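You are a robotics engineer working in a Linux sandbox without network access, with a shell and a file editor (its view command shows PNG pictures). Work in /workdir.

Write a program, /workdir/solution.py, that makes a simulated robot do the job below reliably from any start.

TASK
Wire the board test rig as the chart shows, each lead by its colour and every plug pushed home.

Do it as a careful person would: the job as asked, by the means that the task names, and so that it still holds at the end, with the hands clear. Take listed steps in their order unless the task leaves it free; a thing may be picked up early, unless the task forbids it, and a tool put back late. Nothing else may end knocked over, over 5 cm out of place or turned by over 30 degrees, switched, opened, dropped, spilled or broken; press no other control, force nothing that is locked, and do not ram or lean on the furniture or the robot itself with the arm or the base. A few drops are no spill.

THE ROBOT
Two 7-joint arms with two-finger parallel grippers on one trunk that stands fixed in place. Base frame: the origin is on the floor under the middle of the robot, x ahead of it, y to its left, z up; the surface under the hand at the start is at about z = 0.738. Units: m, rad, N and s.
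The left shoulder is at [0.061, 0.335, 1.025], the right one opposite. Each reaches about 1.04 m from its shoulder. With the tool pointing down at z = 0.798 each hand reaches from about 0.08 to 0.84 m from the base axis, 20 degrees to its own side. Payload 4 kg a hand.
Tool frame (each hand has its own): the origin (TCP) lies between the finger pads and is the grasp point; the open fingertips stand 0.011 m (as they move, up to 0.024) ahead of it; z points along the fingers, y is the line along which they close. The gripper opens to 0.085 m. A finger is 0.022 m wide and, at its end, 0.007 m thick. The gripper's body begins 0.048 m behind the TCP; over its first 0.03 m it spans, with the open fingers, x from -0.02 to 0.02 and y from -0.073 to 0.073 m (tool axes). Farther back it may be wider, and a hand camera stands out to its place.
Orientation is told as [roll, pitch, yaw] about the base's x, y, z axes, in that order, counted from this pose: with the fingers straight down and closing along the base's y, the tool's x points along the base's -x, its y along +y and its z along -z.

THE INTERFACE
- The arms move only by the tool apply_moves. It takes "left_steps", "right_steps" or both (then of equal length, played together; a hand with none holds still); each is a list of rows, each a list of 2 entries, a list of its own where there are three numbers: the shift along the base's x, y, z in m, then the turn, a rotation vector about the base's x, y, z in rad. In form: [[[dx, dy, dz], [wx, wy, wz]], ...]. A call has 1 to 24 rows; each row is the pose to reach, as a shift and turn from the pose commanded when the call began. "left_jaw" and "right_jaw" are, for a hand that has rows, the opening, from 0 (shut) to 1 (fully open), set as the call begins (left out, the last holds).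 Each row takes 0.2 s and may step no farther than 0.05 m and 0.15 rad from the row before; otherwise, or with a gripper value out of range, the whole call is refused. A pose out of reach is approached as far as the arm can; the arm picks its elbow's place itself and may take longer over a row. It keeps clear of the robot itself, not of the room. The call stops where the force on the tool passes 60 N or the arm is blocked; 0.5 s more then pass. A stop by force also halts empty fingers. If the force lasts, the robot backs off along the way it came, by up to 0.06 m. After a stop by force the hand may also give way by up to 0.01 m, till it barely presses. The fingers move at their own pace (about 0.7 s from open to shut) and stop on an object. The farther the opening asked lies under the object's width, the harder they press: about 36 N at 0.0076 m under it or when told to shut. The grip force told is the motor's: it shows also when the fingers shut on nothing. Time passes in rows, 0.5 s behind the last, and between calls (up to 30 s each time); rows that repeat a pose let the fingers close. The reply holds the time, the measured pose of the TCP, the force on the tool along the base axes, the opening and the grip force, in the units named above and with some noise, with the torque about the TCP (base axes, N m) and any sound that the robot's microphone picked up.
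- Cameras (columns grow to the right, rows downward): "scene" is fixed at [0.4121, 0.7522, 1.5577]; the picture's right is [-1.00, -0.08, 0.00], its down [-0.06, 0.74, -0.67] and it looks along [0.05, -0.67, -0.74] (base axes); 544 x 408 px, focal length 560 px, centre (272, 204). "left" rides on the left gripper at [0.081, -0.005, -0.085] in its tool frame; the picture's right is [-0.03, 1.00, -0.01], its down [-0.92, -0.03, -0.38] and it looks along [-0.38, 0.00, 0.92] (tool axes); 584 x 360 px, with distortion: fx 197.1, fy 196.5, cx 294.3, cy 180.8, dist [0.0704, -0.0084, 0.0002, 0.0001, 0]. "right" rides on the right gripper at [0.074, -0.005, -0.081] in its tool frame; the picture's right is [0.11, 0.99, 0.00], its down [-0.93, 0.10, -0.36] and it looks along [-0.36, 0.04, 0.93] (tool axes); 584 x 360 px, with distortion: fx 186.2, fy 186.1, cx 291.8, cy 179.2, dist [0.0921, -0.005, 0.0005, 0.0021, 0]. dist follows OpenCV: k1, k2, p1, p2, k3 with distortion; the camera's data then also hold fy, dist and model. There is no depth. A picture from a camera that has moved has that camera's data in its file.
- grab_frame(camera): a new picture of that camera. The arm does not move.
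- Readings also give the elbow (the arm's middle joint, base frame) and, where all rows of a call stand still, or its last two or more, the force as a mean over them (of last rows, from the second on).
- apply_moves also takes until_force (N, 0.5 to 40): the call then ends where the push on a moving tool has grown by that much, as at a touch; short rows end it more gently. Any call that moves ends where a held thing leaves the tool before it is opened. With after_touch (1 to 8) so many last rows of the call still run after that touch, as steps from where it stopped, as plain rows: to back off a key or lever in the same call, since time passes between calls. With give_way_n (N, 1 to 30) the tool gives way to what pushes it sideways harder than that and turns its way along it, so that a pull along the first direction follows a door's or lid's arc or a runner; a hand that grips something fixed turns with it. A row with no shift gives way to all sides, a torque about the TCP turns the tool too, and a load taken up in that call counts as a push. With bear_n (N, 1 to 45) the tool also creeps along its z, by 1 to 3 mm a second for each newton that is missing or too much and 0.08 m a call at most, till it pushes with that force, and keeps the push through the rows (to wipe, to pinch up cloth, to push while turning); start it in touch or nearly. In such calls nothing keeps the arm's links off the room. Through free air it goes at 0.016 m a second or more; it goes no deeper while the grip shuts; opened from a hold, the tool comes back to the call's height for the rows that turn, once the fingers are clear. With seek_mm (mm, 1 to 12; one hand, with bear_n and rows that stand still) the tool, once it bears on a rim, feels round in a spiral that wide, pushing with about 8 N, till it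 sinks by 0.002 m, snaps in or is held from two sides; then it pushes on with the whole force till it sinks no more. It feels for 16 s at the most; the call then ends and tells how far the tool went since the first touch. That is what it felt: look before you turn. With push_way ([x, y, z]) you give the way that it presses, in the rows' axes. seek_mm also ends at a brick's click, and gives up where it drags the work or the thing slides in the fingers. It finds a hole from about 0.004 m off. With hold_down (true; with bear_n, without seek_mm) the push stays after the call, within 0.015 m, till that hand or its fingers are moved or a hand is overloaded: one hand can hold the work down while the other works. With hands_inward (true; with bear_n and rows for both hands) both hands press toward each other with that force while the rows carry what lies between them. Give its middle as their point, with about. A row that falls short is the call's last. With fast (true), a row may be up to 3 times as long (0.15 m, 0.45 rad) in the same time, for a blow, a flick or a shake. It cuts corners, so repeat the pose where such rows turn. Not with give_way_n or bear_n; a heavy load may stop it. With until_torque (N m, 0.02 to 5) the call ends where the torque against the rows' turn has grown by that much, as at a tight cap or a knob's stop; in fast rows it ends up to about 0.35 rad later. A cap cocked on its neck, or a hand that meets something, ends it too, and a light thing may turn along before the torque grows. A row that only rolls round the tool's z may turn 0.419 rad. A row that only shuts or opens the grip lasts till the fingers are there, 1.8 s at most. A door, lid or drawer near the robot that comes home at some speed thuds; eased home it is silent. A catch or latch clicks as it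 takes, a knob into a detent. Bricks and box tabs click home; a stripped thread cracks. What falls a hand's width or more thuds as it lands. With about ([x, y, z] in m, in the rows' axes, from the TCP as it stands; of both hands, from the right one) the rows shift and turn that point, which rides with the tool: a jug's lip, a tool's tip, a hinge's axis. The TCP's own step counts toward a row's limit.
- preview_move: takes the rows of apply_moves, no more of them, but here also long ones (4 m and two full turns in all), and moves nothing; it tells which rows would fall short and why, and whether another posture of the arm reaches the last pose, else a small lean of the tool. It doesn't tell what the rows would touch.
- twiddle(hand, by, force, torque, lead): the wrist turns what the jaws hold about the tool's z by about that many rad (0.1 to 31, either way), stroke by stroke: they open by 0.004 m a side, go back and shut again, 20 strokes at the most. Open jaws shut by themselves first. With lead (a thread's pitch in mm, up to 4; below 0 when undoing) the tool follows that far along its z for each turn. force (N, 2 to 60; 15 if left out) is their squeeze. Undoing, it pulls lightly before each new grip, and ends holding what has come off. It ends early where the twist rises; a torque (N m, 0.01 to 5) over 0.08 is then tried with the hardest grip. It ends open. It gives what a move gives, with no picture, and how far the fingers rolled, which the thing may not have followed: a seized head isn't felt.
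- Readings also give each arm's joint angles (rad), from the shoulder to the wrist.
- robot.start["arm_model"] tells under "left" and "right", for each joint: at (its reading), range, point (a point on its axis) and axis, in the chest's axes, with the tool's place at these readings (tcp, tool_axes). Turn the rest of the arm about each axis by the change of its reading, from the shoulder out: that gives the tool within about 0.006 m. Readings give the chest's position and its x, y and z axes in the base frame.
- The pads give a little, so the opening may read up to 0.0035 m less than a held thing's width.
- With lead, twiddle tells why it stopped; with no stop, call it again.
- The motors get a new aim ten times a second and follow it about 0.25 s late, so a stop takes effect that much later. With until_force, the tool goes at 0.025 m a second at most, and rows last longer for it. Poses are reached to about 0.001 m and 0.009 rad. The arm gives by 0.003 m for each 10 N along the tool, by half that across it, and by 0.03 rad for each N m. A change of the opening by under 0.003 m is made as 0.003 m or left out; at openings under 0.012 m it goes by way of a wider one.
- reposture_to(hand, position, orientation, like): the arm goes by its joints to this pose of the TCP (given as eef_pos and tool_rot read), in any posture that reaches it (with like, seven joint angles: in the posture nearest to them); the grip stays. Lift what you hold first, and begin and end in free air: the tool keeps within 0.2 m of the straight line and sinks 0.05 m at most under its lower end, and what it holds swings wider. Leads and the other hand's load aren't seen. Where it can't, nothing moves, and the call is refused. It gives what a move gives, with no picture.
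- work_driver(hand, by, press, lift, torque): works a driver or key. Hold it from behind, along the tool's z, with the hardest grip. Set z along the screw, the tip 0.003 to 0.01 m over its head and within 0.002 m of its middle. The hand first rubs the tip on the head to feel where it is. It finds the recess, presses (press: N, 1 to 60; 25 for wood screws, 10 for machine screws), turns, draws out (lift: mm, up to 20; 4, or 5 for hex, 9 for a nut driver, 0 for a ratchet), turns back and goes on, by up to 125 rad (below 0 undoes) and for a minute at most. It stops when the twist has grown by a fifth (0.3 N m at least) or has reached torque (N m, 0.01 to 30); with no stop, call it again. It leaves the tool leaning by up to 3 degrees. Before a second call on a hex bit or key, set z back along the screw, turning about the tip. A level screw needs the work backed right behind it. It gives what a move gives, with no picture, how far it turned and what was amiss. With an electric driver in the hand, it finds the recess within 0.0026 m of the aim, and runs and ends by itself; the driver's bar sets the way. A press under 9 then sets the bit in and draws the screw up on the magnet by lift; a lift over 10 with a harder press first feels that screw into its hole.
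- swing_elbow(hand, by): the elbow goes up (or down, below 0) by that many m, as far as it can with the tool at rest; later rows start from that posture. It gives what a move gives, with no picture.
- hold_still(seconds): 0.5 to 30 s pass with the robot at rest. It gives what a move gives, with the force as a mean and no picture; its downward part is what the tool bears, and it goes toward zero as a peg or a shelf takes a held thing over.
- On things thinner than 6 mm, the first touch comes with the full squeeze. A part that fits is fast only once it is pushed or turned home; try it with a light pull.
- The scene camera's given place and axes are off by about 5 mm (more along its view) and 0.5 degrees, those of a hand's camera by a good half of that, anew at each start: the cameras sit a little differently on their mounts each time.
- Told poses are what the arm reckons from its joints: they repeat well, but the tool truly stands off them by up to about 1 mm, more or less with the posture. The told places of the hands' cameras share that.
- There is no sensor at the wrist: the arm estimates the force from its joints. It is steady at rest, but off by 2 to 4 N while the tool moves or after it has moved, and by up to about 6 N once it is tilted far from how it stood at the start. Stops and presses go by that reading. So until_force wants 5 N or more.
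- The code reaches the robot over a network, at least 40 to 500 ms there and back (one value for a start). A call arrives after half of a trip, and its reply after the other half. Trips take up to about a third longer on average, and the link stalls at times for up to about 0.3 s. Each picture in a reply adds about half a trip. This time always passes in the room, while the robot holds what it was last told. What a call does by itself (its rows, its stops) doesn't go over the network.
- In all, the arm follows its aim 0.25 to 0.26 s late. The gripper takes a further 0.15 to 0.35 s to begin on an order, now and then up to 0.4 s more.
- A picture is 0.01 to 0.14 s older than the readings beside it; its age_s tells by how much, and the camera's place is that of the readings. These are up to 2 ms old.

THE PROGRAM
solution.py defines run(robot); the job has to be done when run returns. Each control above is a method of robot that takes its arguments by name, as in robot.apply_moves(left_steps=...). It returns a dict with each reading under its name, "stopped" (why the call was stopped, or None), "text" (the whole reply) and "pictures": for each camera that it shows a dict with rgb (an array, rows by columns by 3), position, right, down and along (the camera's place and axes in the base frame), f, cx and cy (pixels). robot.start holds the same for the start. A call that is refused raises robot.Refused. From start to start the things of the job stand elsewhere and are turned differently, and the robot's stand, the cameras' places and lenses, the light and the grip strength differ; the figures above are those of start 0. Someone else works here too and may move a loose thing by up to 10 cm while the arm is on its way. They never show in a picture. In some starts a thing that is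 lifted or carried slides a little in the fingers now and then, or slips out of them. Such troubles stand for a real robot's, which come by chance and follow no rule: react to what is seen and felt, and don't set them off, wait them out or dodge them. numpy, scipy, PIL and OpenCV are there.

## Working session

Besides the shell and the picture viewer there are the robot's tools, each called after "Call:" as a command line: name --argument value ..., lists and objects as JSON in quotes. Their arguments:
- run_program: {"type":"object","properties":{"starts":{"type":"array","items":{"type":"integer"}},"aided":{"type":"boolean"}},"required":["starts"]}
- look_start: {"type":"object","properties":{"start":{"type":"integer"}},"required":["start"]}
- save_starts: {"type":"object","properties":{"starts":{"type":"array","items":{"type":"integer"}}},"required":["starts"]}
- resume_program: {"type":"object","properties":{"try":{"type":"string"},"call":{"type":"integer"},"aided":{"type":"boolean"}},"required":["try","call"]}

Start 0 reads:
clock: 0.0
left_eef_pos: [0.5326, 0.1083, 1.0094]
left_tool_rot: [-0.002, 0.0, 0.0]
left_wrist_force: [0.1, -0.2, 0.2]
left_wrist_torque: [0.05, 0.01, -0.03]
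left_width: 0.0851
left_grasp_force: 0.1
left_joint angles: [0.162, 0.586, -0.497, 1.239, 0.272, 1.379, 2.501]
left_elbow: [0.2879, 0.299, 1.3769]
right_eef_pos: [0.5299, -0.3351, 1.013]
right_tool_rot: [0.0, 0.0, 0.0]
right_wrist_force: [0.0, -0.1, -0.2]
right_wrist_torque: [-0.02, -0.01, 0.02]
right_width: 0.0851
right_grasp_force: 0.2
right_joint angles: [0.66, 0.59, 1.148, 1.471, -0.539, 1.424, -2.639]
right_elbow: [0.2539, -0.1911, 1.3709]
chest position: [0.0001, -0.0001, 1.0249]
chest axes: [[1.0, 0.0, 0.0], [0.0, 1.0, 0.0], [0.0, 0.0, 1.0]]
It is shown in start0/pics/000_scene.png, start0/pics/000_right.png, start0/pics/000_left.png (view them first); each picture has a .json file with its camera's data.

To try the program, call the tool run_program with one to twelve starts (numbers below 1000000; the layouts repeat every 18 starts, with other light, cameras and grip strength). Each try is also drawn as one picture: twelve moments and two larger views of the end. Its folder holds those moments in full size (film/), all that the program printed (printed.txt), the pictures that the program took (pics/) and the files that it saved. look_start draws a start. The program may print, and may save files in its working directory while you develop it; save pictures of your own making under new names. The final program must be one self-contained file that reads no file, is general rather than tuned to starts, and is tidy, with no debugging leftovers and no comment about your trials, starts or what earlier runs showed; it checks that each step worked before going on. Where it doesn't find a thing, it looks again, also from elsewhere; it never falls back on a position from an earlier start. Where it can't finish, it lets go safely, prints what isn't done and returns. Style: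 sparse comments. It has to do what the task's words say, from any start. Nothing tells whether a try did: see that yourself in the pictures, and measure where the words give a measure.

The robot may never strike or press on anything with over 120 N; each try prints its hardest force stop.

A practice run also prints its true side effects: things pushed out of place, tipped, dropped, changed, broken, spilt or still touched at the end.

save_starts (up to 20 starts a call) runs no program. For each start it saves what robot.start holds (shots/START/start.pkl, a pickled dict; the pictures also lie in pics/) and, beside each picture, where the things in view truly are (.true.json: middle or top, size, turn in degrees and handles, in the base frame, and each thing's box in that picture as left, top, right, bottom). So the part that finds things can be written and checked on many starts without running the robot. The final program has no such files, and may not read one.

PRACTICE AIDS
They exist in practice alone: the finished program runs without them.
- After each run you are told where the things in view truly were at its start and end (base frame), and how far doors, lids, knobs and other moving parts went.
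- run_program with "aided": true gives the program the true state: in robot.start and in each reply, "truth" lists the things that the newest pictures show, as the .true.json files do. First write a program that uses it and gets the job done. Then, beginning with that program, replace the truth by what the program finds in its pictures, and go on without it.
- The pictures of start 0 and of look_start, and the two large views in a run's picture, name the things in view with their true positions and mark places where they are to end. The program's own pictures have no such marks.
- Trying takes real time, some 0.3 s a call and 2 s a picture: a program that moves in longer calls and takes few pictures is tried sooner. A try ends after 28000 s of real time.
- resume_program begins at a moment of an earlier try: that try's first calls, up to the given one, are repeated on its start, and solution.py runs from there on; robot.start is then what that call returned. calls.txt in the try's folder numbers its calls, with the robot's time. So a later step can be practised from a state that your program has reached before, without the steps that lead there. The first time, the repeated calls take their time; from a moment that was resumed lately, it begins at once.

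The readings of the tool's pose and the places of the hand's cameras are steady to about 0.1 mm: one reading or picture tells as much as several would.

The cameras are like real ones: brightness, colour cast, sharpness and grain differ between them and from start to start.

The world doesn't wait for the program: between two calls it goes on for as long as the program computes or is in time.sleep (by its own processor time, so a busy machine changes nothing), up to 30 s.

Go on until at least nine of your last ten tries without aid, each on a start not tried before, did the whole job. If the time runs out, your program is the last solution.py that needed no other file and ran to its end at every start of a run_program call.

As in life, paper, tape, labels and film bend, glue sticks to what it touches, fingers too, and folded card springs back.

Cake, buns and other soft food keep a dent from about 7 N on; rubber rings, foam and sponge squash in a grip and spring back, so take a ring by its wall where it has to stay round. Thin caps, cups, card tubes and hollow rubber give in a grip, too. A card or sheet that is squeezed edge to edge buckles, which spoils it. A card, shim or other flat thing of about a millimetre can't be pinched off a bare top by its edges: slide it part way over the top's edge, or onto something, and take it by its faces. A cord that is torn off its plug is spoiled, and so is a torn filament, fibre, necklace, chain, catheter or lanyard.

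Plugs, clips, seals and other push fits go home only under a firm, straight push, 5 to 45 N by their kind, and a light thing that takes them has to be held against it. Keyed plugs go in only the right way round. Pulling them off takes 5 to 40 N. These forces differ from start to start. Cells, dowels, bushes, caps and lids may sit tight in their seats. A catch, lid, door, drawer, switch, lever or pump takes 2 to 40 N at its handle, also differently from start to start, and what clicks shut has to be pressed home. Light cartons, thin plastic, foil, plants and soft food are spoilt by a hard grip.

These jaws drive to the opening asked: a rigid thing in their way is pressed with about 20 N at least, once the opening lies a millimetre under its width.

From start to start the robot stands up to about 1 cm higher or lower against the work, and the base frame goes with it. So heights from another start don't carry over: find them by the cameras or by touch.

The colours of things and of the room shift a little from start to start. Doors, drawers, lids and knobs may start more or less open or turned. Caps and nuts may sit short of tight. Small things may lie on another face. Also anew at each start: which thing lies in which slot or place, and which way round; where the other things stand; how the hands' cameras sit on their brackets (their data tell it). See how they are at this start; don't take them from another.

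```bash
cd /workdir; ls -laR . | head -50; cat start0/pics/*.json; nproc; free -g; python3 -c "import cv2, scipy, numpy; print(cv2.__version__, scipy.__version__, numpy.__version__)"
```

```text
.:
total 16
drwxr-xr-x  4 agent agent 4096 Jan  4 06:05 .
drwxr-xr-x 22 root  root  4096 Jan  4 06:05 ..
drwxr-xr-x  2 agent agent 4096 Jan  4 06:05 pics
drwxr-xr-x  3 agent agent 4096 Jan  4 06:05 start0

./pics:
total 8
drwxr-xr-x 2 agent agent 4096 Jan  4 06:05 .
drwxr-xr-x 4 agent agent 4096 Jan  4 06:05 ..

./start0:
total 12
drwxr-xr-x 3 agent agent 4096 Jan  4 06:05 .
drwxr-xr-x 4 agent agent 4096 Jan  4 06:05 ..
drwxr-xr-x 2 agent agent 4096 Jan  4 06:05 pics

./start0/pics:
total 1072
drwxr-xr-x 2 agent agent   4096 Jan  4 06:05 .
drwxr-xr-x 3 agent agent   4096 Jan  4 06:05 ..
-rw-r--r-- 1 agent agent    276 Jan  1  1970 000_left.json
-rw-r--r-- 1 agent agent 335034 Jan  1  1970 000_left.png
-rw-r--r-- 1 agent agent    275 Jan  1  1970 000_right.json
-rw-r--r-- 1 agent agent 335089 Jan  1  1970 000_right.png
-rw-r--r-- 1 agent agent    199 Jan  1  1970 000_scene.json
-rw-r--r-- 1 agent agent 403069 Jan  1  1970 000_scene.png
{"position": [0.4523, 0.103, 1.0943], "right": [0.0292, 0.9995, 0.0095], "down": [0.9233, -0.0306, 0.3828], "along": [0.3829, -0.0024, -0.9238], "f": 197.1, "cx": 294.3, "cy": 180.8, "fy": 196.5, "dist": [0.0704, -0.0084, 0.0002, 0.0001, 0], "model": "radial", "age_s": 0.036}{"position": [0.4564, -0.3402, 1.0938], "right": [-0.1123, 0.9937, 0.0035], "down": [0.9259, 0.1034, 0.3636], "along": [0.3609, 0.044, -0.9316], "f": 186.2, "cx": 291.8, "cy": 179.2, "fy": 186.1, "dist": [0.0921, -0.005, 0.0005, 0.0021, 0], "model": "radial", "age_s": 0.024}{"position": [0.4121, 0.7522, 1.5577], "right": [-0.9969, -0.0789, 0.0], "down": [-0.0586, 0.7414, -0.6685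], "along": [0.0527, -0.6664, -0.7437], "f": 560.5, "cx": 272.0, "cy": 204.0, "age_s": 0.067}2
               total        used        free      shared  buff/cache   available
Mem:               3           0           3           0           0           3
Swap:              0           0           0
4.12.0 1.16.1 2.3.5
```

View /workdir/start0/pics/000_scene.png

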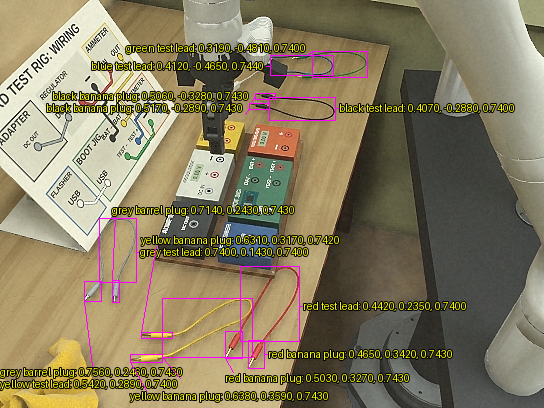

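View /workdir/start0/pics/000_right.png

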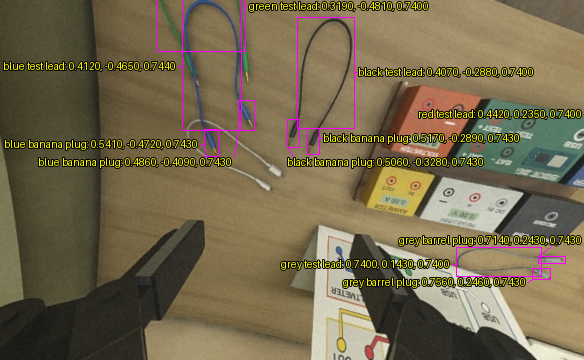

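View /workdir/start0/pics/000_left.png

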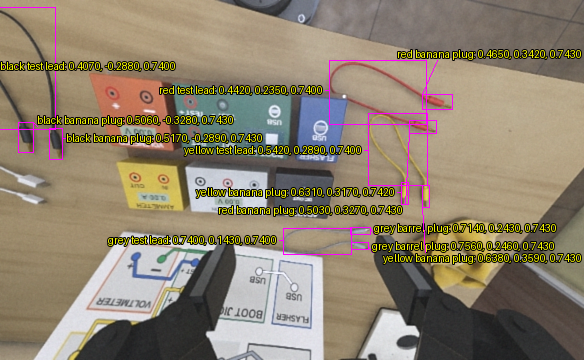

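Call:
save_starts --starts '[0,1,2,3,4,5,6,7,8,9,10,11,12,13,14,15,16,17]'

```text
shots/0: start.pkl, pics/000_scene.true.json, pics/000_right.true.json, pics/000_left.true.json
shots/1: start.pkl, pics/000_scene.true.json, pics/000_right.true.json, pics/000_left.true.json
shots/2: start.pkl, pics/000_scene.true.json, pics/000_right.true.json, pics/000_left.true.json
shots/3: start.pkl, pics/000_scene.true.json, pics/000_right.true.json, pics/000_left.true.json
shots/4: start.pkl, pics/000_scene.true.json, pics/000_right.true.json, pics/000_left.true.json
shots/5: start.pkl, pics/000_scene.true.json, pics/000_right.true.json, pics/000_left.true.json
shots/6: start.pkl, pics/000_scene.true.json, pics/000_right.true.json, pics/000_left.true.json
shots/7: start.pkl, pics/000_scene.true.json, pics/000_right.true.json, pics/000_left.true.json
shots/8: start.pkl, pics/000_scene.true.json, pics/000_right.true.json, pics/000_left.true.json
shots/9: start.pkl, pics/000_scene.true.json, pics/000_right.true.json, pics/000_left.true.json
shots/10: start.pkl, pics/000_scene.true.json, pics/000_right.true.json, pics/000_left.true.json
shots/11: start.pkl, pics/000_scene.true.json, pics/000_right.true.json, pics/000_left.true.json
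shots/12: start.pkl, pics/000_scene.true.json, pics/000_right.true.json, pics/000_left.true.json
shots/13: start.pkl, pics/000_scene.true.json, pics/000_right.true.json, pics/000_left.true.json
shots/14: start.pkl, pics/000_scene.true.json, pics/000_right.true.json, pics/000_left.true.json
shots/15: start.pkl, pics/000_scene.true.json, pics/000_right.true.json, pics/000_left.true.json
shots/16: start.pkl, pics/000_scene.true.json, pics/000_right.true.json, pics/000_left.true.json
shots/17: start.pkl, pics/000_scene.true.json, pics/000_right.true.json, pics/000_left.true.json
```

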